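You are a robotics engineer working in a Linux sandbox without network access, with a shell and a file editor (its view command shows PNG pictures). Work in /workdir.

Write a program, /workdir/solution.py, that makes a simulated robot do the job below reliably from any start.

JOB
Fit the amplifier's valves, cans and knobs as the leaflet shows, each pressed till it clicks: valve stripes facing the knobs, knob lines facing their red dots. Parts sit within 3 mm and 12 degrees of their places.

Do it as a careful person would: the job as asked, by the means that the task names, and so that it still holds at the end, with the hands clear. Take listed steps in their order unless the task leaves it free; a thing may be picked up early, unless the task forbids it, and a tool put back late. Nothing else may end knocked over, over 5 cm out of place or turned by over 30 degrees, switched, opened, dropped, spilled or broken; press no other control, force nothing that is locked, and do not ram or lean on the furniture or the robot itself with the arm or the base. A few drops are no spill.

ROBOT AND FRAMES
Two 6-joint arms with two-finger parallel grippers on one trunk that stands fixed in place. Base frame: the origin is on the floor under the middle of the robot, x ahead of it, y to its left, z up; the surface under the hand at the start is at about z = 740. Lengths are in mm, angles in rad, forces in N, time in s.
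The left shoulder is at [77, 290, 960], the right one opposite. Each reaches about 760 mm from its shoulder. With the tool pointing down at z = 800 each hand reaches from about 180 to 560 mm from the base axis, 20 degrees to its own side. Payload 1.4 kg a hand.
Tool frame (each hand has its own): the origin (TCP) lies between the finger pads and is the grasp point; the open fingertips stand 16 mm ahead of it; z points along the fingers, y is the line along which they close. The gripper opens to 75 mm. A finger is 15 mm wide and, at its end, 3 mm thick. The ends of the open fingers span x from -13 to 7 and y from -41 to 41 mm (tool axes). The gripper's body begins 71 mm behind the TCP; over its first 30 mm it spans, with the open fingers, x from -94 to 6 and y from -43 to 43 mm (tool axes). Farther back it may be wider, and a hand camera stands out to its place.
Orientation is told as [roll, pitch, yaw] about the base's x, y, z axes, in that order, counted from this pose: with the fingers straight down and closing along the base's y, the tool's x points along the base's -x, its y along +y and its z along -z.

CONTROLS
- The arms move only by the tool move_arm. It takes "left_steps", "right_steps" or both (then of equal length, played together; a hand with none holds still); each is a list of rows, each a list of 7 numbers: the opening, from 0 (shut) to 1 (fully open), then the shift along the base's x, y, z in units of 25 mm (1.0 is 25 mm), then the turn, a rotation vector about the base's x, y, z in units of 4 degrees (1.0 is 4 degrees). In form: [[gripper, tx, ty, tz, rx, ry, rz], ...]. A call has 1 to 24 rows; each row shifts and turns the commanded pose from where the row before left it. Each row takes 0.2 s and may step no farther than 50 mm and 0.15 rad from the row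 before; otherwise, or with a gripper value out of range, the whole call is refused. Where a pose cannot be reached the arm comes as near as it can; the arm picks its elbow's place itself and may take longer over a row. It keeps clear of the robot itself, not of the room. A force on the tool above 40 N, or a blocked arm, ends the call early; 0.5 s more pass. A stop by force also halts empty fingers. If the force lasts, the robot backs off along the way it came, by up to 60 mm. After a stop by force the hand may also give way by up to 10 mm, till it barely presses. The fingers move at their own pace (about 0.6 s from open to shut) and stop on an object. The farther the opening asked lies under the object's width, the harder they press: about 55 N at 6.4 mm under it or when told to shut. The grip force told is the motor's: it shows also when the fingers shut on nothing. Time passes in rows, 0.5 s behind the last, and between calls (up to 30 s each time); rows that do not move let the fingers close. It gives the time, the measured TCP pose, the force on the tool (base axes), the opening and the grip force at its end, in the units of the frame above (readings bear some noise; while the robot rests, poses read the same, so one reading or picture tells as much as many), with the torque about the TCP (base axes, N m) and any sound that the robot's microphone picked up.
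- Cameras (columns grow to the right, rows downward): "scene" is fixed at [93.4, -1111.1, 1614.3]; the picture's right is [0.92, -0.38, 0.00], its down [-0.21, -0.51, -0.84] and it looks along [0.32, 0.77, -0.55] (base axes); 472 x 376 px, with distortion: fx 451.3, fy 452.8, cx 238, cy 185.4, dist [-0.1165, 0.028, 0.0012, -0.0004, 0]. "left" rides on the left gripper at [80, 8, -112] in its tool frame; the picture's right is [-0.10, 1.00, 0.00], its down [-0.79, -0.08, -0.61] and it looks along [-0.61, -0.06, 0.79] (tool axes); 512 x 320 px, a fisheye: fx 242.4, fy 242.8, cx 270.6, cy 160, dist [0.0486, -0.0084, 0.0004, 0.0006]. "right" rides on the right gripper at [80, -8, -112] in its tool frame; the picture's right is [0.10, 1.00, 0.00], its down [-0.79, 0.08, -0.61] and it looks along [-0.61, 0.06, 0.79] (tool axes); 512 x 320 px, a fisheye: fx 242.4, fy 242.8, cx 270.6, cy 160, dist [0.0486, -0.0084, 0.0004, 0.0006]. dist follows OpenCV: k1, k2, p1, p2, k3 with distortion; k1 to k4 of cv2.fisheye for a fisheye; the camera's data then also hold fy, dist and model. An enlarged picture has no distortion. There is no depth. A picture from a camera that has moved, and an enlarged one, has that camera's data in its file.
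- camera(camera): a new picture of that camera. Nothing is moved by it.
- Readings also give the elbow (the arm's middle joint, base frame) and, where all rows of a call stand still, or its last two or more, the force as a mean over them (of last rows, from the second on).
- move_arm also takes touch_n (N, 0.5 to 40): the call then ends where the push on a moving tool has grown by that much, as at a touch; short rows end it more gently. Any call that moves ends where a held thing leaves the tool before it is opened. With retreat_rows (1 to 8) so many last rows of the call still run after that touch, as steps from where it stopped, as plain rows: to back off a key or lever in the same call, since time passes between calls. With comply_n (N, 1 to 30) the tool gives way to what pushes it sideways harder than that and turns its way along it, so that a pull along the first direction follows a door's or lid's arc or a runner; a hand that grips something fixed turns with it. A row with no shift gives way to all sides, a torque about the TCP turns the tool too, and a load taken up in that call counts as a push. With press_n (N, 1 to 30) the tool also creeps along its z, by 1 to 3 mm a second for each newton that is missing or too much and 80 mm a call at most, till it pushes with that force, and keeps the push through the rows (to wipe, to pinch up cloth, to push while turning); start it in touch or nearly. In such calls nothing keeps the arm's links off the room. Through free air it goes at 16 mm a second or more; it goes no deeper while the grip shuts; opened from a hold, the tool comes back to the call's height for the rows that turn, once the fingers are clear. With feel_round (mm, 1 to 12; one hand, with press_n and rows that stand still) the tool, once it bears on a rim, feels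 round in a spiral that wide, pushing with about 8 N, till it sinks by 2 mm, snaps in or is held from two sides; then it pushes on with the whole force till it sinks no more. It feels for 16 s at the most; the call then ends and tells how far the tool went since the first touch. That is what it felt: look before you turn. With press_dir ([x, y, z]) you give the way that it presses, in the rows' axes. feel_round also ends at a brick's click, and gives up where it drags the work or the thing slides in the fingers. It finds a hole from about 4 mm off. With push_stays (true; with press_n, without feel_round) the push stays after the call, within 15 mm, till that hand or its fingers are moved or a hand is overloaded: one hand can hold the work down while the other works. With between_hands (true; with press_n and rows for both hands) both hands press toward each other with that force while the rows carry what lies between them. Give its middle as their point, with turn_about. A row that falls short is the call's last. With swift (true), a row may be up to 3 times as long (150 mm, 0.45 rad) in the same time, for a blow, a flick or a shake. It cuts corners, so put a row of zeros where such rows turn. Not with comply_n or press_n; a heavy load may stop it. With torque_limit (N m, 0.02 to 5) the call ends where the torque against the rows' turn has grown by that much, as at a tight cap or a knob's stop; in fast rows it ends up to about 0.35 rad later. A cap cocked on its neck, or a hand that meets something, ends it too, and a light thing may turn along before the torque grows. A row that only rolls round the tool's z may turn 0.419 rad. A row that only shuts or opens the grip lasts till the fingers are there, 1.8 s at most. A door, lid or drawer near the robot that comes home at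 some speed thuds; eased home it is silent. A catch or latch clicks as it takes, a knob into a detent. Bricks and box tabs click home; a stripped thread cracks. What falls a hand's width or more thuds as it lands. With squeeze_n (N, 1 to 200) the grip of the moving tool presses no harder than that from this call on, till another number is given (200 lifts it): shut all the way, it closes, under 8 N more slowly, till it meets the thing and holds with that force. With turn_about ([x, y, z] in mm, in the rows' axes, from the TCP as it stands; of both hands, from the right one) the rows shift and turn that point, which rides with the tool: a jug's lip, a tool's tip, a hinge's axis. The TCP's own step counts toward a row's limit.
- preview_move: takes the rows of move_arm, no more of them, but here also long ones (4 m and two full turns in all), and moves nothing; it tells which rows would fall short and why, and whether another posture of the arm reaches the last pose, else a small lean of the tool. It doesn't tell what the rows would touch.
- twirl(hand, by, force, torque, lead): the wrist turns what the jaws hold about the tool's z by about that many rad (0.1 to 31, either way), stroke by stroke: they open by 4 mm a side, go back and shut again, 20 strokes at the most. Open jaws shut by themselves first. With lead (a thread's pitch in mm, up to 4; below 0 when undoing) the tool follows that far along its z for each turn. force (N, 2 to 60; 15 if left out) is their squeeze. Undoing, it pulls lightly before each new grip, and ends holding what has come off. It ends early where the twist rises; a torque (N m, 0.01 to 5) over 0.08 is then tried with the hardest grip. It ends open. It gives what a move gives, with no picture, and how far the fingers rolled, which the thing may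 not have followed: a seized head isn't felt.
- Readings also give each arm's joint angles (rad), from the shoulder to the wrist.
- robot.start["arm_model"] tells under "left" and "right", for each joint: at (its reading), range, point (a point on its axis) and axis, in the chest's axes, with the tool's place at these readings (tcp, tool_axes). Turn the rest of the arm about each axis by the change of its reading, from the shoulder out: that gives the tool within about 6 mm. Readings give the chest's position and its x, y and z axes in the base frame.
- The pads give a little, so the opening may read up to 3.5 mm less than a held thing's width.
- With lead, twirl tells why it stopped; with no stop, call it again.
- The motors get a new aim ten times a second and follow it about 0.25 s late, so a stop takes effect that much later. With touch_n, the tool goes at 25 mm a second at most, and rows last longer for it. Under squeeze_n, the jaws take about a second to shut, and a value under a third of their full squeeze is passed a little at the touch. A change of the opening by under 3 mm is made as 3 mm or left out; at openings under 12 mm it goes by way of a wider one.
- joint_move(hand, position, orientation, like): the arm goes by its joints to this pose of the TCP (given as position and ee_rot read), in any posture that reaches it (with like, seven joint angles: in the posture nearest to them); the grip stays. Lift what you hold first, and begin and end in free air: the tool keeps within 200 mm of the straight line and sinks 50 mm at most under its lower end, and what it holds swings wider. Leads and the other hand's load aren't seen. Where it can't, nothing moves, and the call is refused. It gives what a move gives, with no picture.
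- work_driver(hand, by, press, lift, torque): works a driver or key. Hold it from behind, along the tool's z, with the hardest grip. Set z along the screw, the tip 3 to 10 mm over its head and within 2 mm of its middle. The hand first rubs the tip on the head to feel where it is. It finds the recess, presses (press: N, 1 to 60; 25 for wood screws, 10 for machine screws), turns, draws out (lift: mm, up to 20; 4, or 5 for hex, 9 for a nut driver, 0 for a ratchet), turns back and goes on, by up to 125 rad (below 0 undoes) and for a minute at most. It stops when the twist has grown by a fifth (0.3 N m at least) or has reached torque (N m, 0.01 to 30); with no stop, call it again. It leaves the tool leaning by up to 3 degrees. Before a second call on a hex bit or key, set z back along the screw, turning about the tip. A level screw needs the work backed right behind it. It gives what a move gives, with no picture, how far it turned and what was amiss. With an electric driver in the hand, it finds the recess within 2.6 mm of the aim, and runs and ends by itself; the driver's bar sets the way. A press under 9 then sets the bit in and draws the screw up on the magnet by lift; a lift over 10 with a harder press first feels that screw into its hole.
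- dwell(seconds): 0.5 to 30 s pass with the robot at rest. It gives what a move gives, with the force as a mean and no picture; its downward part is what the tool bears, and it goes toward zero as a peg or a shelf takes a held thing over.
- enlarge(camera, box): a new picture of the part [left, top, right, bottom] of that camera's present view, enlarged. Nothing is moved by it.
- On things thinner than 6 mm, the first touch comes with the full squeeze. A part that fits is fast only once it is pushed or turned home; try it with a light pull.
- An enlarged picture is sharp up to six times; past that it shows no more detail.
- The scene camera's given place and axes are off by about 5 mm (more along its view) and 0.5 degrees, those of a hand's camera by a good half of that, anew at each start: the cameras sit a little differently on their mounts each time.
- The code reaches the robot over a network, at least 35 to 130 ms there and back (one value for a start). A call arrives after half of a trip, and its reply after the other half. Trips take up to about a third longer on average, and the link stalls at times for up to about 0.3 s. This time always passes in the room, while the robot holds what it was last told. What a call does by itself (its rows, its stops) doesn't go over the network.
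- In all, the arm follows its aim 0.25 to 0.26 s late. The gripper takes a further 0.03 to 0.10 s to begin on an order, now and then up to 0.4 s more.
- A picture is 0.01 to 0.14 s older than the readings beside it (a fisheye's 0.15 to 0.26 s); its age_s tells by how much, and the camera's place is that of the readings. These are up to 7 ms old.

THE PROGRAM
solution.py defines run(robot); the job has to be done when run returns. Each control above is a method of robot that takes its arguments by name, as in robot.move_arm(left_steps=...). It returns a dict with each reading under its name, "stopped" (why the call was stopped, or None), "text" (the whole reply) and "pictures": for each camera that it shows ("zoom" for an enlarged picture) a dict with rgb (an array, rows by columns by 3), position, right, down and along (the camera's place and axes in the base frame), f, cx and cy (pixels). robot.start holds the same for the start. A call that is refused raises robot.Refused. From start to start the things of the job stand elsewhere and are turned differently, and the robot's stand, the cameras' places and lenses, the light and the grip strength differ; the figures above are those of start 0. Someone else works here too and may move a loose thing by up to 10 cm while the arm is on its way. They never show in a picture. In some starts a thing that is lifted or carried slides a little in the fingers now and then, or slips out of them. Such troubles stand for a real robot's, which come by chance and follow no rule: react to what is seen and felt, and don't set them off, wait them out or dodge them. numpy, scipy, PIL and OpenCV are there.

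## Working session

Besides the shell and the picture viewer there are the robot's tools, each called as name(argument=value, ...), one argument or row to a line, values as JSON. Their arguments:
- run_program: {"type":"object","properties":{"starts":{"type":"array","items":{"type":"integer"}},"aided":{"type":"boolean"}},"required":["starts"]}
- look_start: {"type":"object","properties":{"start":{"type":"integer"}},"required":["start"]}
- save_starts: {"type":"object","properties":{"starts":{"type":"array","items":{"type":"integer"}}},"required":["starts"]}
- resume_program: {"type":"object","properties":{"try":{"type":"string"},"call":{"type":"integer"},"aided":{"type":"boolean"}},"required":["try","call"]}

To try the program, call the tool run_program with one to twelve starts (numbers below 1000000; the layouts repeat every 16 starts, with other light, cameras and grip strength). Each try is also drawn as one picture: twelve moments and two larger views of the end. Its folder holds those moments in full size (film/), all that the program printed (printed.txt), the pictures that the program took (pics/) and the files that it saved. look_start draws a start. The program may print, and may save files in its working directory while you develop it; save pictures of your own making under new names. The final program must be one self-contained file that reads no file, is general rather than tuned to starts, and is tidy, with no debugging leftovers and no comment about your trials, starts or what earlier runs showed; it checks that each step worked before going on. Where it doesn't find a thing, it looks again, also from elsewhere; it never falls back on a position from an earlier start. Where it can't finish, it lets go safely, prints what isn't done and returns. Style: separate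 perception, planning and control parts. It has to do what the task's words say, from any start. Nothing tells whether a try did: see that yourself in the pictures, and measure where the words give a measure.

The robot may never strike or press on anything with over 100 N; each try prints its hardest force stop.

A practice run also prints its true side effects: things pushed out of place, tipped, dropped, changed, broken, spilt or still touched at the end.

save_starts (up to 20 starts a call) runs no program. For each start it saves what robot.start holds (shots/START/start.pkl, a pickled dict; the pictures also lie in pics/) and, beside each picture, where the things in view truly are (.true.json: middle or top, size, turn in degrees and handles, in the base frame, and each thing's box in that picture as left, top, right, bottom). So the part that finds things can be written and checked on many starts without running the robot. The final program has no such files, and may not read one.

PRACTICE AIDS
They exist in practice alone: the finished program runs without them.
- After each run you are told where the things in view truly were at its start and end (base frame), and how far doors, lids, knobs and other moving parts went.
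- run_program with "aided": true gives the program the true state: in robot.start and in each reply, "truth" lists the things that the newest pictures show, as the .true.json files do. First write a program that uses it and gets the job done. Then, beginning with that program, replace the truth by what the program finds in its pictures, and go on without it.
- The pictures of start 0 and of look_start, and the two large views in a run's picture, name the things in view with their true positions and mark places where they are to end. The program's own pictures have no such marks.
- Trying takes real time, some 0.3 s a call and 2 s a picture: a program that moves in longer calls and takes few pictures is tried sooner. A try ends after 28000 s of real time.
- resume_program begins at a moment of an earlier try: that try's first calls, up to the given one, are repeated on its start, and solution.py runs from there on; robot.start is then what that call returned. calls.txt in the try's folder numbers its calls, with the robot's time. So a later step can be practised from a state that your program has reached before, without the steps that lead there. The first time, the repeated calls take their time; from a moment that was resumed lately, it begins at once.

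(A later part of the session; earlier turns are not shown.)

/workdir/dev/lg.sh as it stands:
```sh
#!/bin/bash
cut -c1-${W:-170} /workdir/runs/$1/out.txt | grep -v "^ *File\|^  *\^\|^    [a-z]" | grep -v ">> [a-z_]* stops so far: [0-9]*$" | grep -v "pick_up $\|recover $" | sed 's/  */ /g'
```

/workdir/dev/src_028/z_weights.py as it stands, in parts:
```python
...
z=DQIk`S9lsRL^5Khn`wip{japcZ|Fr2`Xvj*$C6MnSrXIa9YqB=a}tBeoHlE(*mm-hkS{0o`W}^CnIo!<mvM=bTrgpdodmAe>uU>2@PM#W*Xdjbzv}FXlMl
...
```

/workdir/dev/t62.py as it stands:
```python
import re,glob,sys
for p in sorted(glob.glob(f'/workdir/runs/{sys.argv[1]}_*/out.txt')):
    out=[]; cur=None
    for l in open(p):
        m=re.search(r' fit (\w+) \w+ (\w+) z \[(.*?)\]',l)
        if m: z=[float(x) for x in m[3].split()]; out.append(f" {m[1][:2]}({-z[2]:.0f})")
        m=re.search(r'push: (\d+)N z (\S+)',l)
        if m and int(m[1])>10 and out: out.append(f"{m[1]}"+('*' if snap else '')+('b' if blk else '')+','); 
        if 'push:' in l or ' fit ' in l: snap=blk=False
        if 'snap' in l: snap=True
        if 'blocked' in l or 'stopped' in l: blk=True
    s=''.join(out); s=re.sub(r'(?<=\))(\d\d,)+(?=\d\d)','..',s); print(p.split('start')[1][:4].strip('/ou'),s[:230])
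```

run_program(
  starts=[76,77,78,79,80,82,83,85,86,87,89,91],
  aided=true,
)

```text
start 76: the program ran to its end; ended at 1456 s after 726 calls; force stops 0; side effects: none; picture: runs/031_start76/film.png
truly, at the start (base frame, mm): valve amplifier middle [519.0, 29.0, 796.0], turned -3.0 degrees; rectifier valve middle [697.0, 298.0, 758.0], turned 161.0 degrees; power valve middle [610.0, 331.0, 794.0], turned -96.0 degrees; power valve middle [698.0, -313.0, 755.0], turned 179.0 degrees; driver valve middle [463.0, 383.0, 755.0], turned -165.0 degrees; driver valve middle [575.0, -264.0, 781.0], turned -130.0 degrees; screening can middle [536.0, 217.0, 780.0], turned -127.0 degrees; screening can middle [605.0, -163.0, 780.0], turned 91.0 degrees; tone knob middle [449.0, 221.0, 749.0], turned -21.0 degrees; volume knob middle [509.0, -245.0, 767.0], turned 62.0 degrees; tone knob middle [475.0, -306.0, 749.0], turned 42.0 degrees; valve board middle [550.0, 280.0, 749.0], turned -76.0 degrees; knob board middle [575.0, -230.0, 749.0], turned -90.0 degrees
truly, at the end (base frame, mm): valve amplifier middle [519.0, 29.0, 796.0], turned -3.0 degrees; rectifier valve middle [522.0, 91.0, 830.0], turned -3.0 degrees; power valve middle [411.0, 30.0, 831.0], turned -3.0 degrees; power valve middle [627.0, 20.0, 831.0], turned -3.0 degrees; driver valve middle [559.0, 21.0, 818.0], turned -2.0 degrees; driver valve middle [479.0, 25.0, 818.0], turned -2.0 degrees; screening can middle [479.0, 25.0, 830.0], turned 105.0 degrees; screening can middle [559.0, 21.0, 830.0], turned -88.0 degrees; tone knob middle [434.0, -37.0, 804.0], turned -25.0 degrees; volume knob middle [516.0, -39.0, 804.0], turned -2.0 degrees; tone knob middle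 [598.0, -45.0, 804.0], turned -2.0 degrees; valve board middle [550.0, 280.0, 749.0], turned -76.0 degrees; knob board middle [575.0, -230.0, 749.0], turned -90.0 degrees
All parts are fitted and have clicked home.

start 77: the program ran to its end; ended at 1327 s after 684 calls; force stops 0; side effects: none; picture: runs/031_start77/film.png
truly, at the start (base frame, mm): valve amplifier middle [432.0, 1.0, 796.0], turned -15.0 degrees; rectifier valve middle [661.0, 197.0, 758.0], turned 103.0 degrees; power valve middle [599.0, 402.0, 755.0], turned 178.0 degrees; power valve middle [678.0, -277.0, 755.0], turned -140.0 degrees; driver valve middle [487.0, 352.0, 755.0], turned -97.0 degrees; driver valve middle [494.0, -273.0, 781.0], turned -133.0 degrees; screening can middle [685.0, 258.0, 762.0], turned -45.0 degrees; screening can middle [413.0, -205.0, 780.0], turned -94.0 degrees; tone knob middle [447.0, 228.0, 767.0], turned -91.0 degrees; volume knob middle [567.0, -193.0, 767.0], turned 172.0 degrees; tone knob middle [372.0, -291.0, 752.0], turned -83.0 degrees; valve board middle [525.0, 270.0, 749.0], turned -90.0 degrees; knob board middle [496.0, -239.0, 749.0], turned -93.0 degrees
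truly, at the end (base frame, mm): valve amplifier middle [432.0, 1.0, 796.0], turned -15.0 degrees; rectifier valve middle [448.0, 61.0, 830.0], turned -17.0 degrees; power valve middle [535.0, -31.0, 831.0], turned -16.0 degrees; power valve middle [327.0, 26.0, 831.0], turned -15.0 degrees; driver valve middle [392.0, 6.0, 818.0], turned -21.0 degrees; driver valve middle [469.0, -15.0, 818.0], turned -16.0 degrees; screening can middle [392.0, 6.0, 830.0], turned -34.0 degrees; screening can middle [469.0, -15.0, 830.0], turned -80.0 degrees; tone knob middle [493.0, -88.0, 804.0], turned -17.0 degrees; volume knob middle [414.0, -64.0, 804.0], turned -15.0 degrees; tone knob middle [335.0, -45.0, 804.0], turned -14.0 degrees; knob board middle [496.0, -239.0, 749.0], turned -93.0 degrees; valve board middle [525.0, 270.0, 749.0], turned -90.0 degrees
All parts are fitted and have clicked home.

start 78: the program ran to its end; ended at 1896 s after 965 calls; force stops 0; side effects: none; picture: runs/031_start78/film.png
truly, at the start (base frame, mm): valve amplifier middle [525.0, 120.0, 796.0], turned -90.0 degrees; rectifier valve middle [595.0, 336.0, 793.0], turned -55.0 degrees; power valve middle [675.0, 422.0, 759.0], turned 99.0 degrees; power valve middle [606.0, -158.0, 794.0], turned -35.0 degrees; driver valve middle [459.0, 490.0, 755.0], turned -173.0 degrees; driver valve middle [536.0, -163.0, 781.0], turned -125.0 degrees; screening can middle [525.0, 336.0, 792.0], turned -91.0 degrees; screening can middle [581.0, -94.0, 780.0], turned 44.0 degrees; tone knob middle [448.0, 394.0, 767.0], turned 92.0 degrees; volume knob middle [454.0, -77.0, 767.0], turned -87.0 degrees; tone knob middle [457.0, -268.0, 752.0], turned 124.0 degrees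; knob board middle [533.0, -130.0, 749.0], turned -85.0 degrees
truly, at the end (base frame, mm): valve amplifier middle [525.0, 120.0, 796.0], turned -90.0 degrees; rectifier valve middle [587.0, 120.0, 830.0], turned -91.0 degrees; power valve middle [521.0, 228.0, 831.0], turned -91.0 degrees; power valve middle [521.0, 12.0, 831.0], turned -90.0 degrees; driver valve middle [519.0, 80.0, 819.0], turned -88.0 degrees; driver valve middle [519.0, 160.0, 818.0], turned -89.0 degrees; screening can middle [519.0, 160.0, 830.0], turned -71.0 degrees; screening can middle [519.0, 80.0, 830.0], turned 116.0 degrees; tone knob middle [455.0, 38.0, 804.0], turned -91.0 degrees; volume knob middle [457.0, 120.0, 804.0], turned -91.0 degrees; tone knob middle [455.0, 202.0, 804.0], turned -90.0 degrees; valve board middle [524.0, 370.0, 749.0], turned -90.0 degrees; knob board middle [533.0, -130.0, 749.0], turned -85.0 degrees
Trying again: the right hand has no proper hold of a screening can.
Trying again: a screening can is not where it was.
Trying again: the screening can does not go into its place.
Trying again: the right arm cannot reach along its way.
Trying again: the right arm cannot reach along its way.
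All parts are fitted and have clicked home.

start 79: the program ran to its end; ended at 1707 s after 864 calls; force stops 0; side effects: none; picture: runs/031_start79/film.png
truly, at the start (base frame, mm): valve amplifier middle [490.0, 44.0, 796.0], turned 7.0 degrees; rectifier valve middle [709.0, 289.0, 758.0], turned 125.0 degrees; power valve middle [758.0, 340.0, 755.0], turned -157.0 degrees; power valve middle [564.0, -314.0, 755.0], turned 101.0 degrees; driver valve middle [470.0, 394.0, 755.0], turned -72.0 degrees; driver valve middle [544.0, -209.0, 781.0], turned -130.0 degrees; screening can middle [480.0, 177.0, 779.0], turned -97.0 degrees; screening can middle [512.0, -131.0, 780.0], turned 71.0 degrees; tone knob middle [464.0, 321.0, 767.0], turned -105.0 degrees; volume knob middle [618.0, -128.0, 767.0], turned -107.0 degrees; tone knob middle [474.0, -209.0, 767.0], turned -35.0 degrees; valve board middle [549.0, 296.0, 749.0], turned -97.0 degrees; knob board middle [544.0, -175.0, 749.0], turned -90.0 degrees
truly, at the end (base frame, mm): valve amplifier middle [490.0, 44.0, 796.0], turned 7.0 degrees; rectifier valve middle [483.0, 105.0, 830.0], turned 7.0 degrees; power valve middle [384.0, 27.0, 831.0], turned 7.0 degrees; power valve middle [598.0, 53.0, 831.0], turned 8.0 degrees; driver valve middle [531.0, 43.0, 818.0], turned 8.0 degrees; driver valve middle [451.0, 33.0, 818.0], turned 8.0 degrees; screening can middle [451.0, 33.0, 830.0], turned -106.0 degrees; screening can middle [531.0, 43.0, 830.0], turned -109.0 degrees; tone knob middle [417.0, -36.0, 804.0], turned 3.0 degrees; volume knob middle [499.0, -24.0, 804.0], turned 5.0 degrees; tone knob middle [580.0, -16.0, 804.0], turned -35.0 degrees; valve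 board middle [549.0, 296.0, 749.0], turned -97.0 degrees; knob board middle [544.0, -175.0, 749.0], turned -90.0 degrees
Trying again: the rectifier valve has slid in the right hand.
Trying again: the rectifier valve has slid in the right hand.
Trying again: the left hand is held up on its way to a power valve.
Trying again: the left hand is held up on its way to a power valve.
All parts are fitted and have clicked home.

start 80: the program ran to its end; ended at 2264 s after 1119 calls; force stops 3, the hardest at 42 N; side effects: none; picture: runs/031_start80/film.png
truly, at the start (base frame, mm): valve amplifier middle [447.0, -81.0, 796.0], turned 176.0 degrees; rectifier valve middle [595.0, 136.0, 793.0], turned -55.0 degrees; power valve middle [597.0, 305.0, 755.0], turned 179.0 degrees; power valve middle [648.0, -414.0, 755.0], turned -47.0 degrees; driver valve middle [525.0, 204.0, 781.0], turned -75.0 degrees; driver valve middle [508.0, -346.0, 781.0], turned -128.0 degrees; screening can middle [463.0, 114.0, 780.0], turned 116.0 degrees; screening can middle [494.0, -260.0, 780.0], turned -43.0 degrees; tone knob middle [455.0, 170.0, 767.0], turned -50.0 degrees; volume knob middle [429.0, -319.0, 767.0], turned 99.0 degrees; tone knob middle [453.0, -376.0, 767.0], turned 175.0 degrees; valve board middle [525.0, 170.0, 749.0], turned -90.0 degrees; knob board middle [507.0, -312.0, 749.0], turned -88.0 degrees
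truly, at the end (base frame, mm): valve amplifier middle [447.0, -81.0, 796.0], turned 176.0 degrees; rectifier valve middle [442.0, -142.0, 830.0], turned 176.0 degrees; power valve middle [555.0, -85.0, 831.0], turned 175.0 degrees; power valve middle [340.0, -68.0, 831.0], turned 176.0 degrees; driver valve middle [487.0, -78.0, 818.0], turned 176.0 degrees; driver valve middle [408.0, -72.0, 818.0], turned 176.0 degrees; screening can middle [408.0, -72.0, 829.0], turned 21.0 degrees; screening can middle [550.0, 150.0, 780.0], turned -22.0 degrees; tone knob middle [455.0, 170.0, 767.0], turned -50.0 degrees; volume knob middle [429.0, -319.0, 767.0], turned 99.0 degrees; tone knob middle [453.0, -376.0, 767.0], turned 175.0 degrees; knob board middle [507.0, -312.0, 749.0], turned -88.0 degrees; valve board middle [525.0, 170.0, 749.0], turned -90.0 degrees
Trying again: the left arm: stopped in row 13 (left hand): the held thing left the tool; the commanded pose is now the measured one.
Stopping: a screening can could not be fitted.
Not fitted: screening can, screening can, volume knob, tone knob, tone knob.

start 82: the program ran to its end; ended at 1462 s after 765 calls; force stops 0; side effects: none; picture: runs/031_start82/film.png
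truly, at the start (base frame, mm): valve amplifier middle [441.0, 1.0, 796.0], turned -3.0 degrees; rectifier valve middle [660.0, 191.0, 759.0], turned 124.0 degrees; power valve middle [566.0, 256.0, 794.0], turned -121.0 degrees; power valve middle [696.0, -375.0, 755.0], turned -78.0 degrees; driver valve middle [497.0, 270.0, 781.0], turned -86.0 degrees; driver valve middle [503.0, -306.0, 781.0], turned -134.0 degrees; screening can middle [503.0, 193.0, 780.0], turned -105.0 degrees; screening can middle [688.0, -238.0, 762.0], turned 1.0 degrees; tone knob middle [426.0, 222.0, 767.0], turned -116.0 degrees; volume knob middle [558.0, -173.0, 749.0], turned 139.0 degrees; tone knob middle [345.0, -314.0, 749.0], turned -178.0 degrees; knob board middle [506.0, -273.0, 749.0], turned -94.0 degrees
truly, at the end (base frame, mm): valve amplifier middle [441.0, 1.0, 796.0], turned -3.0 degrees; rectifier valve middle [444.0, 63.0, 830.0], turned -4.0 degrees; power valve middle [333.0, 2.0, 831.0], turned -3.0 degrees; power valve middle [549.0, -7.0, 831.0], turned -5.0 degrees; driver valve middle [401.0, -3.0, 818.0], turned -4.0 degrees; screening can middle [401.0, -3.0, 830.0], turned 121.0 degrees; screening can middle [481.0, -6.0, 830.0], turned 69.0 degrees; tone knob middle [356.0, -65.0, 804.0], turned -6.0 degrees; volume knob middle [438.0, -67.0, 804.0], turned -4.0 degrees; tone knob middle [520.0, -72.0, 804.0], turned 1.0 degrees; knob board middle [506.0, -273.0, 749.0], turned -94.0 degrees; valve board middle [491.0, 237.0, 749.0], turned -102.0 degrees
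Trying again: the rectifier valve has slid in the right hand.
Trying again: a volume knob is not where it was.
All parts are fitted and have clicked home.

start 83: the program ran to its end; ended at 2238 s after 1150 calls; force stops 6, the hardest at 43 N; side effects: none; picture: runs/031_start83/film.png
truly, at the start (base frame, mm): valve amplifier middle [462.0, 79.0, 796.0], turned -87.0 degrees; rectifier valve middle [644.0, 299.0, 759.0], turned 116.0 degrees; power valve middle [592.0, 361.0, 794.0], turned -107.0 degrees; power valve middle [629.0, -220.0, 794.0], turned -39.0 degrees; driver valve middle [368.0, 356.0, 755.0], turned -77.0 degrees; driver valve middle [559.0, -221.0, 781.0], turned -129.0 degrees; screening can middle [509.0, 322.0, 780.0], turned 109.0 degrees; screening can middle [467.0, -145.0, 779.0], turned -18.0 degrees; tone knob middle [438.0, 272.0, 767.0], turned -75.0 degrees; volume knob middle [636.0, -143.0, 767.0], turned 95.0 degrees; tone knob middle [464.0, -229.0, 767.0], turned 76.0 degrees; valve board middle [524.0, 323.0, 749.0], turned -87.0 degrees; knob board middle [559.0, -187.0, 749.0], turned -89.0 degrees
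truly, at the end (base frame, mm): valve amplifier middle [462.0, 79.0, 796.0], turned -87.0 degrees; rectifier valve middle [524.0, 82.0, 830.0], turned -88.0 degrees; power valve middle [453.0, 187.0, 831.0], turned -88.0 degrees; power valve middle [463.0, -29.0, 831.0], turned -88.0 degrees; driver valve middle [458.0, 39.0, 818.0], turned -88.0 degrees; driver valve middle [454.0, 119.0, 818.0], turned -87.0 degrees; screening can middle [501.0, 323.0, 780.0], turned 107.0 degrees; screening can middle [454.0, 119.0, 829.0], turned -103.0 degrees; tone knob middle [428.0, 276.0, 767.0], turned -77.0 degrees; volume knob middle [636.0, -143.0, 767.0], turned 95.0 degrees; tone knob middle [464.0, -229.0, 767.0], turned 76.0 degrees; valve board middle [516.0, 324.0, 749.0], turned -89.0 degrees; knob board middle [559.0, -187.0, 749.0], turned -89.0 degrees
Trying again: the left hand is held up on its way to a rectifier valve.
Trying again: a rectifier valve is not where it was.
Stopping: a screening can could not be fitted.
Not fitted: screening can, screening can, volume knob, tone knob, tone knob.

start 85: the program ran to its end; ended at 1336 s after 660 calls; force stops 0; side effects: none; picture: runs/031_start85/film.png
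truly, at the start (base frame, mm): valve amplifier middle [496.0, 12.0, 796.0], turned 173.0 degrees; rectifier valve middle [564.0, 186.0, 793.0], turned -73.0 degrees; power valve middle [585.0, 250.0, 794.0], turned -128.0 degrees; power valve middle [356.0, -257.0, 755.0], turned -89.0 degrees; driver valve middle [519.0, 272.0, 781.0], turned -93.0 degrees; driver valve middle [545.0, -404.0, 755.0], turned -178.0 degrees; screening can middle [427.0, 227.0, 780.0], turned -103.0 degrees; screening can middle [525.0, -246.0, 792.0], turned -90.0 degrees; tone knob middle [445.0, 287.0, 767.0], turned -69.0 degrees; volume knob middle [582.0, -255.0, 767.0], turned -96.0 degrees; tone knob middle [471.0, -402.0, 749.0], turned -96.0 degrees; knob board middle [525.0, -280.0, 749.0], turned -90.0 degrees
truly, at the end (base frame, mm): valve amplifier middle [496.0, 12.0, 796.0], turned 173.0 degrees; rectifier valve middle [489.0, -49.0, 830.0], turned 174.0 degrees; power valve middle [389.0, 29.0, 831.0], turned 174.0 degrees; power valve middle [604.0, 4.0, 831.0], turned 174.0 degrees; driver valve middle [457.0, 23.0, 818.0], turned 174.0 degrees; screening can middle [536.0, 14.0, 830.0], turned 77.0 degrees; screening can middle [457.0, 23.0, 830.0], turned -98.0 degrees; tone knob middle [586.0, 72.0, 804.0], turned 175.0 degrees; volume knob middle [504.0, 80.0, 804.0], turned 176.0 degrees; tone knob middle [423.0, 91.0, 804.0], turned 173.0 degrees; knob board middle [525.0, -280.0, 749.0], turned -90.0 degrees; valve board middle [508.0, 240.0, 749.0], turned -108.0 degrees
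All parts are fitted and have clicked home.

start 86: the program ran to its end; ended at 1389 s after 702 calls; force stops 0; side effects: none; picture: runs/031_start86/film.png
truly, at the start (base frame, mm): valve amplifier middle [523.0, -87.0, 796.0], turned -90.0 degrees; rectifier valve middle [602.0, 140.0, 793.0], turned -63.0 degrees; power valve middle [626.0, 313.0, 755.0], turned -18.0 degrees; power valve middle [596.0, -370.0, 794.0], turned -35.0 degrees; driver valve middle [542.0, 217.0, 781.0], turned -83.0 degrees; driver valve middle [526.0, -376.0, 781.0], turned -125.0 degrees; screening can middle [512.0, 137.0, 780.0], turned -24.0 degrees; screening can middle [456.0, -345.0, 780.0], turned 19.0 degrees; tone knob middle [479.0, 204.0, 767.0], turned 142.0 degrees; volume knob middle [575.0, -290.0, 767.0], turned -71.0 degrees; tone knob middle [433.0, -405.0, 767.0], turned -27.0 degrees; knob board middle [523.0, -342.0, 749.0], turned -85.0 degrees
truly, at the end (base frame, mm): valve amplifier middle [523.0, -87.0, 796.0], turned -90.0 degrees; rectifier valve middle [585.0, -87.0, 830.0], turned -90.0 degrees; power valve middle [518.0, 21.0, 831.0], turned -91.0 degrees; power valve middle [520.0, -195.0, 831.0], turned -91.0 degrees; driver valve middle [517.0, -127.0, 819.0], turned -93.0 degrees; screening can middle [517.0, -47.0, 830.0], turned 138.0 degrees; screening can middle [517.0, -127.0, 829.0], turned -166.0 degrees; tone knob middle [453.0, -6.0, 804.0], turned -88.0 degrees; volume knob middle [455.0, -88.0, 804.0], turned -89.0 degrees; tone knob middle [454.0, -170.0, 804.0], turned -89.0 degrees; knob board middle [523.0, -342.0, 749.0], turned -85.0 degrees; valve board middle [537.0, 184.0, 749.0], turned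 -98.0 degrees
Trying again: a screening can seems to have moved.
Trying again: the screening can cannot be fitted as it is held.
Trying again: the screening can has slid in the left hand.
Trying again: the right hand missed the screening can.
All parts are fitted and have clicked home.

start 87: the program ran to its end; ended at 1413 s after 690 calls; force stops 0; side effects: none; picture: runs/031_start87/film.png
truly, at the start (base frame, mm): valve amplifier middle [443.0, 106.0, 796.0], turned 3.0 degrees; rectifier valve middle [646.0, 359.0, 758.0], turned -18.0 degrees; power valve middle [546.0, 505.0, 755.0], turned -55.0 degrees; power valve middle [674.0, -221.0, 755.0], turned 104.0 degrees; driver valve middle [534.0, 442.0, 777.0], turned -84.0 degrees; driver valve middle [524.0, -148.0, 781.0], turned -132.0 degrees; screening can middle [519.0, 317.0, 792.0], turned -92.0 degrees; screening can middle [552.0, -11.0, 761.0], turned 94.0 degrees; tone knob middle [381.0, 340.0, 749.0], turned 141.0 degrees; volume knob middle [644.0, -81.0, 749.0], turned -29.0 degrees; tone knob middle [410.0, -166.0, 749.0], turned 85.0 degrees; valve board middle [521.0, 351.0, 749.0], turned -92.0 degrees; knob board middle [525.0, -114.0, 749.0], turned -92.0 degrees
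truly, at the end (base frame, mm): valve amplifier middle [443.0, 106.0, 796.0], turned 3.0 degrees; rectifier valve middle [440.0, 168.0, 830.0], turned 0.0 degrees; power valve middle [335.0, 98.0, 831.0], turned 12.0 degrees; power valve middle [551.0, 107.0, 831.0], turned 4.0 degrees; driver valve middle [483.0, 102.0, 818.0], turned 4.0 degrees; driver valve middle [404.0, 99.0, 818.0], turned 3.0 degrees; screening can middle [404.0, 99.0, 830.0], turned -129.0 degrees; screening can middle [483.0, 102.0, 830.0], turned 109.0 degrees; tone knob middle [528.0, 40.0, 804.0], turned 2.0 degrees; volume knob middle [446.0, 39.0, 804.0], turned 0.0 degrees; tone knob middle [365.0, 33.0, 804.0], turned 2.0 degrees; valve board middle [521.0, 351.0, 749.0], turned -92.0 degrees; knob board middle [522.0, -115.0, 749.0], turned -92.0 degrees
Trying again: the right hand cannot get at a screening can.
All parts are fitted and have clicked home.

start 89: the program ran to its end; ended at 1341 s after 655 calls; force stops 0; side effects: none; picture: runs/031_start89/film.png
truly, at the start (base frame, mm): valve amplifier middle [484.0, -32.0, 796.0], turned -13.0 degrees; rectifier valve middle [586.0, 189.0, 793.0], turned -52.0 degrees; power valve middle [683.0, 260.0, 755.0], turned 93.0 degrees; power valve middle [594.0, -328.0, 794.0], turned -42.0 degrees; driver valve middle [512.0, 304.0, 755.0], turned 108.0 degrees; driver valve middle [524.0, -325.0, 781.0], turned -132.0 degrees; screening can middle [486.0, 162.0, 780.0], turned 84.0 degrees; screening can middle [695.0, -234.0, 762.0], turned 16.0 degrees; tone knob middle [418.0, 230.0, 767.0], turned -157.0 degrees; volume knob middle [373.0, -248.0, 749.0], turned -168.0 degrees; tone knob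 middle [440.0, -344.0, 767.0], turned 68.0 degrees; knob board middle [525.0, -291.0, 749.0], turned -92.0 degrees; valve board middle [515.0, 219.0, 749.0], turned -87.0 degrees
truly, at the end (base frame, mm): valve amplifier middle [484.0, -32.0, 796.0], turned -13.0 degrees; rectifier valve middle [498.0, 28.0, 830.0], turned -14.0 degrees; power valve middle [589.0, -60.0, 831.0], turned -14.0 degrees; power valve middle [378.0, -12.0, 831.0], turned -13.0 degrees; driver valve middle [444.0, -29.0, 818.0], turned -13.0 degrees; driver valve middle [522.0, -47.0, 818.0], turned -13.0 degrees; screening can middle [444.0, -29.0, 830.0], turned -25.0 degrees; screening can middle [522.0, -47.0, 830.0], turned 44.0 degrees; tone knob middle [389.0, -82.0, 804.0], turned -14.0 degrees; volume knob middle [469.0, -99.0, 804.0], turned -10.0 degrees; tone knob middle [549.0, -119.0, 804.0], turned -11.0 degrees; knob board middle [525.0, -291.0, 749.0], turned -92.0 degrees; valve board middle [515.0, 219.0, 749.0], turned -87.0 degrees
Trying again: a screening can is not where it was.
All parts are fitted and have clicked home.

start 91: the program ran to its end; ended at 1048 s after 546 calls; force stops 0; side effects: none; picture: runs/031_start91/film.png
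truly, at the start (base frame, mm): valve amplifier middle [510.0, 17.0, 796.0], turned -4.0 degrees; rectifier valve middle [595.0, 186.0, 793.0], turned -55.0 degrees; power valve middle [595.0, 254.0, 794.0], turned -110.0 degrees; power valve middle [592.0, -308.0, 794.0], turned -40.0 degrees; driver valve middle [525.0, 254.0, 781.0], turned -75.0 degrees; driver valve middle [483.0, -397.0, 755.0], turned -3.0 degrees; screening can middle [525.0, 186.0, 792.0], turned -90.0 degrees; screening can middle [608.0, -219.0, 780.0], turned -84.0 degrees; tone knob middle [435.0, 169.0, 767.0], turned -70.0 degrees; volume knob middle [537.0, -217.0, 767.0], turned 83.0 degrees; tone knob middle [423.0, -321.0, 767.0], turned -23.0 degrees; valve board middle [525.0, 220.0, 749.0], turned -90.0 degrees; knob board middle [522.0, -274.0, 749.0], turned -90.0 degrees
truly, at the end (base frame, mm): valve amplifier middle [510.0, 17.0, 796.0], turned -4.0 degrees; rectifier valve middle [514.0, 79.0, 830.0], turned -5.0 degrees; power valve middle [402.0, 20.0, 831.0], turned -4.0 degrees; power valve middle [617.0, 6.0, 831.0], turned -8.0 degrees; driver valve middle [549.0, 8.0, 818.0], turned -3.0 degrees; driver valve middle [470.0, 14.0, 818.0], turned -5.0 degrees; screening can middle [470.0, 14.0, 830.0], turned -57.0 degrees; screening can middle [549.0, 8.0, 830.0], turned -148.0 degrees; tone knob middle [423.0, -47.0, 804.0], turned -4.0 degrees; volume knob middle [505.0, -51.0, 804.0], turned -1.0 degrees; tone knob middle [587.0, -58.0, 804.0], turned -5.0 degrees; knob board middle [522.0, -274.0, 749.0], turned -90.0 degrees; valve board middle [525.0, 220.0, 749.0], turned -90.0 degrees
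All parts are fitted and have clicked home.
```

```bash
cd /workdir; tail -1 dev/net6.log; W=190 dev/lg.sh 031_start80 | grep -v "vs edges\|fit_held" | sed -n '/fit screening/,$p' | head -70
```

```text
13500 3917 [0.3163 0.0105 0.0084 0.0045]
 769 #364 fit screening can right z [ 3.3 -3.6 -8.7] cost 2.0
 792 #373 approach: anchor (105, 17)
 807 #384 let_in: True (14: z14.8 [ 1. -1.2]) (12: z10.9 [ 0.9 -0.4]) (12: z11.4 [ 0.7 -0.4]) (3: z4.1 [-0. -0.5]) (0: z0.8 [ 0.2 -0.2])
 810 #385 push: 25N z 1.0 xy [477.1 -69.5]
 813 #386 push: 30N z -0.0 xy [476.9 -69.9]
 816 #387 push: 34N z 0.7 xy [477. -70.2]
 819 #389 press_on_top screening can
 819 #389 plan_top_press: left 1.6 z [ 0.7 -6.4 -7.7] at [479.9 -63.9 882.3]
 819 #389 plan_top_press: right 1.0 z [ 1.3 -1.2 -9.8] at [478.2 -70.8 882.1]
 835 #399 push: 28N z 86.2 xy [478.2 -70. ]
 838 #400 push: 34N z 86.4 xy [478.1 -70.1]
 838 #401 >> move_arm stopped in row 7 (right hand): the arm was blocked (hand on something outside); the commanded pose is now the measured one
 842 #403 push: 39N z 85.9 xy [479.4 -73.2]
 842 #404 >> move_arm stopped in row 7 (right hand): the force on the tool passed its limit at 42 N (the readings are from after the stop); the commanded pose is now the measured one
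 846 #406 push: 43N z 86.0 xy [479.4 -72.7]
 848 #407 press_on_top screening can
 848 #407 plan_top_press: left 1.6 z [ 0.7 -6.4 -7.7] at [479.9 -63.9 882.3]
 848 #407 plan_top_press: right 1.0 z [-0.2 1.7 -9.8] at [481.3 -77.1 882.1]
 869 #417 push: 28N z 86.0 xy [480.1 -75.8]
 872 #418 push: 34N z 86.3 xy [480. -76.]
 872 #419 >> move_arm stopped in row 7 (right hand): the arm was blocked (hand on something outside); the commanded pose is now the measured one
 876 #421 push: 39N z 85.9 xy [479.8 -75.1]
 876 #422 >> move_arm stopped in row 7 (right hand): the force on the tool passed its limit at 42 N (the readings are from after the stop); the commanded pose is now the measured one
 880 #424 push: 43N z 85.8 xy [479.8 -75. ]
 882 #425 press_on_top screening can
 882 #425 plan_top_press: left 2.1 z [-0.5 -7.6 -6.4] at [481.7 -61.8 881.1]
 882 #425 plan_top_press: right 1.2 z [ 1.9 2.8 -9.4] at [478.4 -77.2 882.9]
 896 #431 push: 28N z 85.7 xy [478.1 -77.3]
 899 #432 push: 34N z 85.6 xy [478.1 -77.6]
 899 #433 >> move_arm stopped in row 7 (right hand): the arm was blocked (hand on something outside); the commanded pose is now the measured one
 903 #435 push: 39N z 86.2 xy [478.5 -78.2]
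 903 #436 >> move_arm stopped in row 7 (right hand): the arm was blocked (hand on something outside); the commanded pose is now the measured one
 907 #438 push: 43N z 86.4 xy [478.3 -77.8]
 909 #439 examine screening can left [480.9 -73.4 831. ]
 928 #447 examine: v[113, 114, 115] [480.8 -73.1 829.1] err[-0.7 -0.5 0.1] tilt 0/0 oriented True n=5
 935 #450 sight_in: v116 shift [ 1. 1. -0.6] err[ 0.3 0.5 -0.4] tilt 0/0
 948 #458 grip: width 42.3 miss [-1. 0.6 -0. ]
 952 #460 inspect: oriented True 0.09
 952 #460 fit screening can left z [-0.9 -8.6 -4.9] cost 2.1
 966 #468 approach: anchor (120, 10)
 985 #482 let_in: True (14: z14.5 [-0.6 -1.2]) (12: z12.3 [-0.9 -0.8]) (12: z11.5 [-0.6 -0.4]) (3: z3.5 [-0.3 -0.1]) (0: z-0.3 [0.4 0.5])
 988 #483 push: 25N z -0.5 xy [481.9 -66.7]
 992 #484 push: 30N z -0.6 xy [481. -67.4]
 992 #485 >> move_arm stopped in row 10 (left hand): the arm was blocked; the commanded pose is now the measured one
 997 #487 push: 34N z -0.4 xy [479.1 -69.5]
 1000 #489 press_on_top screening can
 1000 #489 plan_top_press: left 2.3 z [ 4.8 1.4 -8.7] at [472.4 -75.9 881.9]
 1000 #489 plan_top_press: right 2.4 z [ 3.1 -1.4 -9.4] at [476.7 -71.6 882.9]
 1021 #499 push: 28N z 87.7 xy [472.9 -77. ]
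 1021 #500 >> move_arm stopped in row 9 (left hand): the arm was blocked (hand on something outside); the commanded pose is now the measured one
 1026 #502 push: 34N z 87.6 xy [476.5 -78.4]
 1026 #503 >> move_arm stopped in row 9 (left hand): the arm was blocked (hand on something outside); the commanded pose is now the measured one
 1030 #505 push: 39N z 85.1 xy [475.9 -83.4]
 1030 #506 >> move_arm stopped in row 9 (left hand): the arm was blocked (hand on something outside); the commanded pose is now the measured one
 1034 #508 push: 43N z 87.1 xy [473.7 -83.9]
 1036 #509 press_on_top screening can
 1036 #509 plan_top_press: left 2.5 z [-1.5 -6.2 -7.7] at [483.5 -62.7 881. ]
 1036 #509 plan_top_press: right 2.4 z [ 3.1 -1.4 -9.4] at [476.7 -71.6 882.9]
 1060 #520 push: 28N z 86.1 xy [476.3 -70.8]
 1063 #521 push: 34N z 86.2 xy [476.3 -70.6]
 1063 #522 >> move_arm stopped in row 6 (right hand): the arm was blocked (hand on something outside); the commanded pose is now the measured one
 1067 #524 push: 39N z 86.6 xy [476.1 -70.9]
 1067 #525 >> move_arm stopped in row 6 (right hand): the arm was blocked (hand on something outside); the commanded pose is now the measured one
 1071 #527 push: 43N z 86.5 xy [475.8 -69.3]
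 1073 #528 press_on_top screening can
 1073 #528 plan_top_press: left 2.5 z [-1.5 -6.2 -7.7] at [483.5 -62.7 881. ]
 1073 #528 plan_top_press: right 2.6 z [-1.8 6.2 -7.7] at [483.5 -82.5 882.3]
 1094 #538 push: 28N z 87.8 xy [483.5 -63. ]
 1094 #539 >> move_arm stopped in row 9 (left hand): the arm was blocked (hand on something outside); the commanded pose is now the measured one
 1098 #541 push: 34N z 86.2 xy [480.9 -65.2]
```

```bash
cd /workdir; W=190 dev/lg.sh 031_start83 | grep -v "vs edges" | sed -n '/fit screening/,$p' | head -60; python dev/t62.py 031 | cut -c1-250
```

```text
 841 #413 fit screening can left z [ 1.9 -4.7 -8.6] cost 1.1
 852 #418 approach: anchor (112, 15)
 852 #420 fit_held: v[(113, 'l17'), (114, 'r15')] play 3 d[ 0.2 -0.3 -0.3 -0.2 0.1] score 0.96 sight 1.98 err[ 0.1 -0.3 -0.2] tilt 1/1
 860 #426 fit_held: v[(115, 'l21'), (116, 'r15')] play 1.5 d[-0.8 0.7 0.1 0. -0.1] score 0.97 sight 1.84 err[-0.3 -0.1 0.4] tilt 0/0
 866 #429 let_in: True (14: z14.0 [ 0.6 -0.2]) (3: z3.6 [ 0.4 -0.4]) (0: z-0.4 [-0. 0.])
 869 #430 push: 25N z -0.1 xy [454.3 120.9]
 872 #431 push: 30N z -0.1 xy [454.3 121. ]
 875 #432 push: 34N z 0.2 xy [455. 122.6]
 878 #434 press_on_top screening can
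 878 #434 plan_top_press: left 0.8 z [ 0. 0. -10.] at [453.7 120.5 881.5]
 878 #434 plan_top_press: right 1.8 z [ 7.6 -1. -6.4] at [442.8 122.7 881.1]
 901 #446 push: 28N z 84.9 xy [453.2 121.3]
 904 #447 push: 34N z 84.6 xy [453.6 121.8]
 907 #448 push: 39N z 84.8 xy [452.6 120. ]
 907 #449 >> move_arm stopped in row 7 (left hand): the force on the tool passed its limit at 41 N (the readings are from after the stop); the commanded pose is now the measured one
 911 #451 push: 43N z 85.0 xy [452.1 123.3]
 913 #452 press_on_top screening can
 913 #452 plan_top_press: left 0.9 z [ 3. -1.6 -9.4] at [450.3 123.3 882.9]
 913 #452 plan_top_press: right 1.8 z [ 7.6 -1. -6.4] at [442.8 122.7 881.1]
 929 #461 push: 28N z 86.5 xy [449. 127.2]
 932 #462 push: 34N z 86.5 xy [448.4 126.5]
 935 #463 push: 39N z 86.3 xy [448.2 125.8]
 935 #464 >> move_arm stopped in row 7 (left hand): the arm was blocked (hand on something outside); the commanded pose is now the measured one
 939 #466 push: 43N z 86.1 xy [448.2 126. ]
 941 #467 press_on_top screening can
 941 #467 plan_top_press: left 2.1 z [ 1.1 -4.9 -8.7] at [452.7 128.2 882.9]
 941 #467 plan_top_press: right 2.7 z [ 5.9 2.5 -7.7] at [445.5 117.6 882.3]
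 956 #476 push: 28N z 86.0 xy [452.7 127.9]
 959 #477 push: 34N z 85.8 xy [453.5 129.4]
 962 #478 push: 39N z 87.1 xy [452.2 127.3]
 962 #479 >> move_arm stopped in row 8 (left hand): the arm was blocked (hand on something outside); the commanded pose is now the measured one
 966 #481 push: 43N z 85.8 xy [452. 128.9]
 968 #482 examine screening can left [454.3 121.3 831. ]
 982 #488 examine: v[120, 121, 122] [454.6 121.8 828.5] err[ 0.2 -0.9 -0.5] tilt 0/0 oriented True n=5
 993 #493 sight_in: v123 shift [-0.8 0. 0.8] err[-0.6 -0.9 0.4] tilt 0/0
 1008 #502 grip: width 41.8 miss [ 1.4 0.3 -0.1]
 1011 #504 fit_held: v[(124, 'l0')] play 1 d[ 0. 0.9 0.5 -0.8 0.1] score 0.91 sight 1.00 err[-0. 0.4 -0.4] tilt 1/0
 1011 #504 inspect: oriented True 0.09
 1011 #504 fit screening can left z [ 6. 3.9 -7. ] cost 1.5
 1023 #510 approach: anchor (126, 11)
 1023 #512 fit_held: v[(127, 'l0'), (128, 'r11')] play 3 d[-0. 0.7 0.2 0.9 -0.1] score 0.87 sight 1.80 err[-0.3 -0.5 -0.4] tilt 1/1
 1031 #518 fit_held: v[(129, 'l4'), (130, 'r11')] play 1.5 d[-0.1 -0.2 0.2 0.1 -0.1] score 0.85 sight 1.68 err[-0.2 -0.3 -0.5] tilt 0/0
 1037 #521 let_in: True (14: z14.6 [ 0.1 -0.5]) (3: z2.9 [-0. 0.]) (0: z0.4 [0.2 0.4])
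 1046 #524 push: 25N z 0.2 xy [450.8 119.2]
 1049 #525 push: 30N z 0.2 xy [450.9 119.6]
 1052 #526 push: 34N z 0.0 xy [450.6 119.6]
 1055 #528 press_on_top screening can
 1055 #528 plan_top_press: left 2.5 z [ 0.2 -3.4 -9.4] at [454. 127.7 882.2]
 1055 #528 plan_top_press: right 3.5 z [-0.3 6.4 -7.7] at [454.8 111.8 882.3]
 1070 #536 push: 28N z 86.9 xy [454.2 126.3]
 1073 #537 push: 34N z 86.4 xy [453.7 126.4]
 1073 #538 >> move_arm stopped in row 9 (left hand): the arm was blocked (hand on something outside); the commanded pose is now the measured one
 1077 #540 push: 39N z 86.6 xy [451.7 123.7]
 1077 #541 >> move_arm stopped in row 8 (left hand): the force on the tool passed its limit at 43 N (the readings are from after the stop); the commanded pose is now the measured one
 1081 #543 push: 43N z 86.8 xy [451.5 121.1]
 1083 #544 press_on_top screening can
 1083 #544 plan_top_press: left 2.5 z [ 6.3 5.9 -5. ] at [443.8 111.5 877.8]
 1083 #544 plan_top_press: right 3.9 z [-0.3 6.4 -7.7] at [454.8 111.8 882.3]
 1104 #554 push: 28N z 85.0 xy [442.3 109.5]
 1108 #555 push: 34N z 85.0 xy [444. 112.2]
76  re(10)25*, po(10)25*, po(5)..30*b, dr(9)25*, dr(7)25*, sc(5)..30b,34*b, sc(9)..30*, vo(9)25*, to(7)25*, to(6)25*,
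77  re(10)25*, po(10)25*, po(10)25*, dr(10)25*, dr(10)..30*, sc(3)..30*, sc(5)..30*, vo(10)25*, to(7)..30*, to(10)25*,
78  re(9)25*, po(9)25*, po(10)25*, dr(5)..30*, dr(5)25*, sc(9)..34*, sc(5) sc(5) sc(6) sc(7)25*, vo(9)25*, to(10)25*, to(10)..30*,
79  re(10)25*, po(5)..30*b, po(10)25*, dr(9)25*, dr(7)25*, sc(5)25*, sc(9)..30*, vo(9)25*, to(10)..30*, to(9)25*,
80  re(7)25*, po(10)..30*, po(9)25*, dr(10)25*, dr(9)..30*, sc(9)..39b,43b,28,34,39b,43b,28,34,39b,43b, sc(5)..34b,28,34b,39b,43b,28,34,39b,43b,28,34b,39b,43b, sc(9)..34b,39b,43b,28,34,39b,43b,28,34b,39b,43b, sc(5) sc(3)..39b,43b,28,
82  re(10)25*, po(10)25*, po(9)25*, dr(9)25*, dr(10)25*, sc(10)25*, sc(2)..30*, vo(9)..30*, to(10)25*, to(7)25*,
83  re(7)..30*b, po(9)25*, po(9)..30*, dr(9)25*, dr(9)25*, sc(9)..43b,28,34,39,43b,28,34,39,43b, sc(7)..39b,43b,28,34,39b,43b,28,34,39b,43b, sc(5)..34b,28,34,39,43b,28,34,39b,43b,28,34,39,43b, sc(2)..34b,39b,43b,28,34,39b,43b,28,34b,
85  re(9)25*, po(9)25*, po(7)25*, dr(9)25*, dr(9)25*, sc(9)25*, sc(3)..30*b, vo(9)25*, to(9)25*, to(9)..30*,
86  re(5)25*b, po(9)25*, po(9)25*, dr(7)25*, dr(9)25*, sc(2) sc(5)25*, sc(9)25*, vo(10)25*, to(10)25*, to(10)..30*,
87  re(7)25*, po(10)..30*, po(9)25*, dr(9)25*, dr(9)..30*, sc(10)..30*, sc(10)..30*, vo(9)..34*, to(10)25*, to(7)..30*b,
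89  re(9)25*, po(9)..30*, po(7)25*, dr(9)25*, dr(10)25*, sc(10)..30*, sc(7)..30*b, vo(10)25*, to(10)25*, to(10)..30*,
91  re(9)25*, po(9)25*, po(7)..30*b, dr(9)25*, dr(10)25*, sc(9)25*, sc(7)..30*, vo(10)..30*, to(9)25*, to(9)25*,
```

```bash
cd /workdir/runs; python - <<'E'
import glob,re
for f in sorted(glob.glob('03[01]_start*/out.txt')):
    cur=None; out=[]
    for l in open(f):
        m=re.search(r'  fit (\w+) \w+ (\w+)',l)
        if m: cur=m.group(1); 
        if cur=='screening':
            if m: out.append('\n    '+m.group(2)[0])
            if 'let_in: True' in l: out.append('in'+re.findall(r'z(-?[\d.]+)',l)[-1])
            if 'push:' in l: a=re.search(r'push: (\d+)N z (\S+)',l); out.append(f"{a.group(1)}:{a.group(2)}") if float(a.group(2))<20 else 0
            if 'snap' in l: out.append('SNAP')
            if 'play 1.5' in l and 'err' in l: out.append(l[l.index('err'):].strip())
    print(f[:11],int(f[9:11])%16,' '.join(out[:34]))
E
```

```text
030_start64 0 
    r err[-0.5  0.6  0.8] tilt 2/2 in1.4 25:1.1 30:3.4 35:2.0 39:1.4 43:1.2 
    r err[-2.1  1.7 -2.5] tilt 1/2 6:8.4 err[-1.8  2.1 -3.5] tilt 1/2 in5.4 25:6.2 30:7.2 35:7.6 39:-3.0 43:-2.9 
    r err[-2.9  1.9 -2.7] tilt 0/4 6:6.6 err[-2.6  2.1 -2.9] tilt 1/4 6:7.3 err[-3.   2.7 -3.1] tilt 1/4 6:6.6 err[-2.4  3.3 -3.3] tilt 1/4 6:17.7 err[-2.1  2.9 -2.8] tilt 0/5 6:17.7 err[-2.1  2.2 -2. ] tilt 0/5 6:18.6 err[-2.6  2.4 -2.8] tilt 1/4 6:17.6 err[-1.9  1.8 -2.2] tilt 1/3
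030_start65 1 
    l err[-0.9 -0.6  0.5] tilt 3/2 in1.7 SNAP 25:-0.0 
    r err[ 2.1 -1.5 -2.5] tilt 3/1 in2.6 25:0.4 30:0.3 35:-0.6 SNAP 39:-2.9
030_start66 2 
    r err[-0.8  0.   1.4] tilt 3/3 6:11.6 err[-0.6 -0.6  1.5] tilt 2/6 in2.9 25:3.4 30:5.0 35:4.7 39:3.2 SNAP 43:0.7 
    r err[-0.5  0.4  3.7] tilt 1/1 in4.6 25:4.9 SNAP 30:3.8
030_start67 3 
    l err[ 1.7 -0.7 -0.1] tilt 2/2 in1.7 25:0.6 30:0.2 35:0.1 39:-0.5 43:-3.3 
    l err[1.3 0.4 0.5] tilt 2/3 in1.3 25:0.9 30:1.2 35:1.1
030_start68 4 
    l err[-0.1  0.9  0.8] tilt 1/1 in2.1 SNAP 25:0.6 
    r err[ 0.1  2.7 -1.3] tilt 1/3 in5.4 SNAP 25:-0.9
030_start69 5 
    r err[-0.4  0.3  0.3] tilt 0/1 in2.5 SNAP 25:-0.2 
    l err[ 0.1 -0.9  0.3] tilt 4/3 6:3.3 in2.1 SNAP 25:0.7
030_start70 6 
030_start71 7 
030_start72 8 
    l err[-0.3 -0.1  0.2] tilt 2/1 in1.7 25:2.1 SNAP 30:0.3 
    r err[0.2 2.1 0.7] tilt 1/1 6:9.2 err[ 0.2  2.5 -0.7] tilt 1/1 in2.7 SNAP 25:-0.3
030_start73 9 
030_start74 10 
    l err[-0.4  0.3  0.7] tilt 2/0 in2.1 SNAP 25:0.8 
    r err[-0.7 -1.  -0.2] tilt 2/1 in1.9 25:2.8 SNAP 30:0.2
030_start75 11 
    l err[2.1 1.2 0.4] tilt 4/2 6:9.6 err[ 2.   1.7 -0.5] tilt 3/5 6:10.7 err[ 2.7  2.2 -0.2] tilt 3/7 6:9.5 err[ 2.8  2.2 -1.5] tilt 3/7 6:9.6 err[ 2.9  1.6 -1.6] tilt 1/9 6:9.0 err[ 2.7  1.5 -1.6] tilt 3/8 6:10.1 err[ 1.7  2.5 -0.1] tilt 2/10 6:11.0 err[ 1.4  1.4 -0.9] tilt 3/9 6:10.1 
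    l err[ 3.9  2.4 -2.1] tilt 3/1 in2.5 25:1.1 30:0.7 SNAP 35:-1.9 
    l err[ 0.6  2.9 -1.3] tilt 3/4 6:8.2 err[-0.8  4.6 -3.4] tilt 3/4 in4.6 25:4.5 30:4.6 35:5.0 39:-5.0 43:-4.9
031_start76 12 
    r err[-0.7  0.7  0.8] tilt 1/0 in1.6 25:1.7 30:1.9 SNAP 34:0.7 
    r err[ 0.1  0.5 -0.6] tilt 0/0 in1.1 25:1.2 SNAP 30:0.3
031_start77 13 
    r err[-0.2 -0.4  0.1] tilt 0/0 in0.8 25:1.5 SNAP 30:-0.3 
    r err[ 0.1 -0.3  0.1] tilt 0/0 in1.1 25:1.8 SNAP 30:0.4
031_start78 14 
    l err[-0.2  0.3 -0.4] tilt 0/0 in1.0 25:1.2 30:1.7 SNAP 34:0.3 
    r err[ 5.2 -7.9  0. ] tilt 6/20 err[ 6.2 -8.4 -1. ] tilt 6/20 err[ 6.3 -7.6 -2.2] tilt 5/19 err[ 5.7 -7.7 -3.1] tilt 6/20 err[ 6.5 -6.8 -5.6] tilt 6/19 err[ 6.1 -6.5 -7.9] tilt 5/18 6:18.3 err[ 5.9 -6.1 -7.1] tilt 5/18 6:18.9 err[ 4.7 -7.6 -8.1] tilt 5/17 6:18.1 
    r err[ 2.2 -4.  -2.8] tilt 2/8 6:19.3 err[ 2.6 -3.7 -2.7] tilt 2/9 6:8.3 err[ 1.4 -3.4 -2. ] tilt 0/9 6:8.4 err[ 1.1 -2.8 -2.5] tilt 1/8 6:9.1 err[ 0.9 -2.4 -1.3] tilt 0/7 6:8.2 err[ 0.4 -2.6 -1.9] tilt 1/6 6:8.8 err[ 1.4 -2.9 -1.8] tilt 1/6 6:8.4
031_start79 15 
    r err[-0.3  0.3 -0.6] tilt 0/0 in3.8 SNAP 25:-0.1 
    r err[-0.3 -0.1 -0.2] tilt 0/0 in1.0 25:1.4 SNAP 30:0.5
031_start80 0 
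    r err[0.2 0.1 0. ] tilt 0/0 in0.8 25:1.0 30:-0.0 34:0.7 
    l err[ 0.5 -0.3 -0.4] tilt 0/0 in-0.3 25:-0.5 30:-0.6 34:-0.4 
    r err[-0.1  0.6 -0.5] tilt 0/0 in2.0 25:-0.4 30:-0.7 34:-0.4 
    l 
    l err[-0.6 -1.3 -0.9] tilt 2/2 in0.2 25:0.2 30:-0.3 34:-0.1 
    r err[ 0.  -0.8 -0.7] tilt 0/0 in0.0 25:0.1 30:-0.2 34:-0.3 
    l err[-0.2 -1.4 -1.7] tilt 0/1 in0.9
031_start82 2 
    r err[-0.1 -0.3 -0.3] tilt 0/0 in1.0 SNAP 25:-0.0 
    r err[-0.4 -0.7  0.3] tilt 0/0 in1.6 25:1.2 SNAP 30:0.2
031_start83 3 
    l err[-0.3 -0.1  0.4] tilt 0/0 in-0.4 25:-0.1 30:-0.1 34:0.2 
    l err[-0.2 -0.3 -0.5] tilt 0/0 in0.4 25:0.2 30:0.2 34:0.0 
    r err[-0.1 -0.4 -1.2] tilt 0/0 in2.9 25:0.2 30:-0.2 34:-1.0 
    l err[-0.4 -0.4 -0.3] tilt 0/0 in-0.5 25:-0.1 30:-0.7 34:-0.2 
    r err[ 0.1 -0.4 -0.3] tilt 0/0 in1.1 25:-0.2 30:1.7 34:0.3 
    l err[ 0.1 -0.2  0.6] tilt 0/0 in0.9 25:0.3
031_start85 5 
    r err[0.8 0.1 0.1] tilt 0/1 in0.9 SNAP 25:-0.1 
    l err[ 0.6 -0.5 -1.6] tilt 0/0 in2.6 25:0.2 SNAP 30:-1.0
031_start86 6 
    r err[-0.7  0.4  0.3] tilt 8/172 err[-0.6  1.3  0.9] tilt 8/172 6:11.6 err[ 0.8 -1.5 -1.3] tilt 4/176 
    l err[ 1.  -0.   0.8] tilt 1/1 in3.2 SNAP 25:1.2 
    r err[-0.2  0.4  0.3] tilt 0/0 in1.1 SNAP 25:-0.0
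031_start87 7 
    l err[ 0.2 -0.4 -0.2] tilt 0/0 in1.0 25:1.2 SNAP 30:-0.1 
    l err[-1.2 -0.1 -0.4] tilt 0/0 in1.0 25:1.3 SNAP 30:-0.2
031_start89 9 
    r err[-0.5 -0.5 -0.7] tilt 0/0 in1.4 25:1.2 SNAP 30:0.2 
    l err[-0.3 -0.1 -0.6] tilt 0/0 in1.4 25:1.6 SNAP 30:0.6
031_start91 11 
    l err[ 0.2  0.5 -0.1] tilt 0/0 in2.4 SNAP 25:0.9 
    l err[-0.3  0.1  0.4] tilt 0/0 in1.1 25:3.1 SNAP 30:0.2
```

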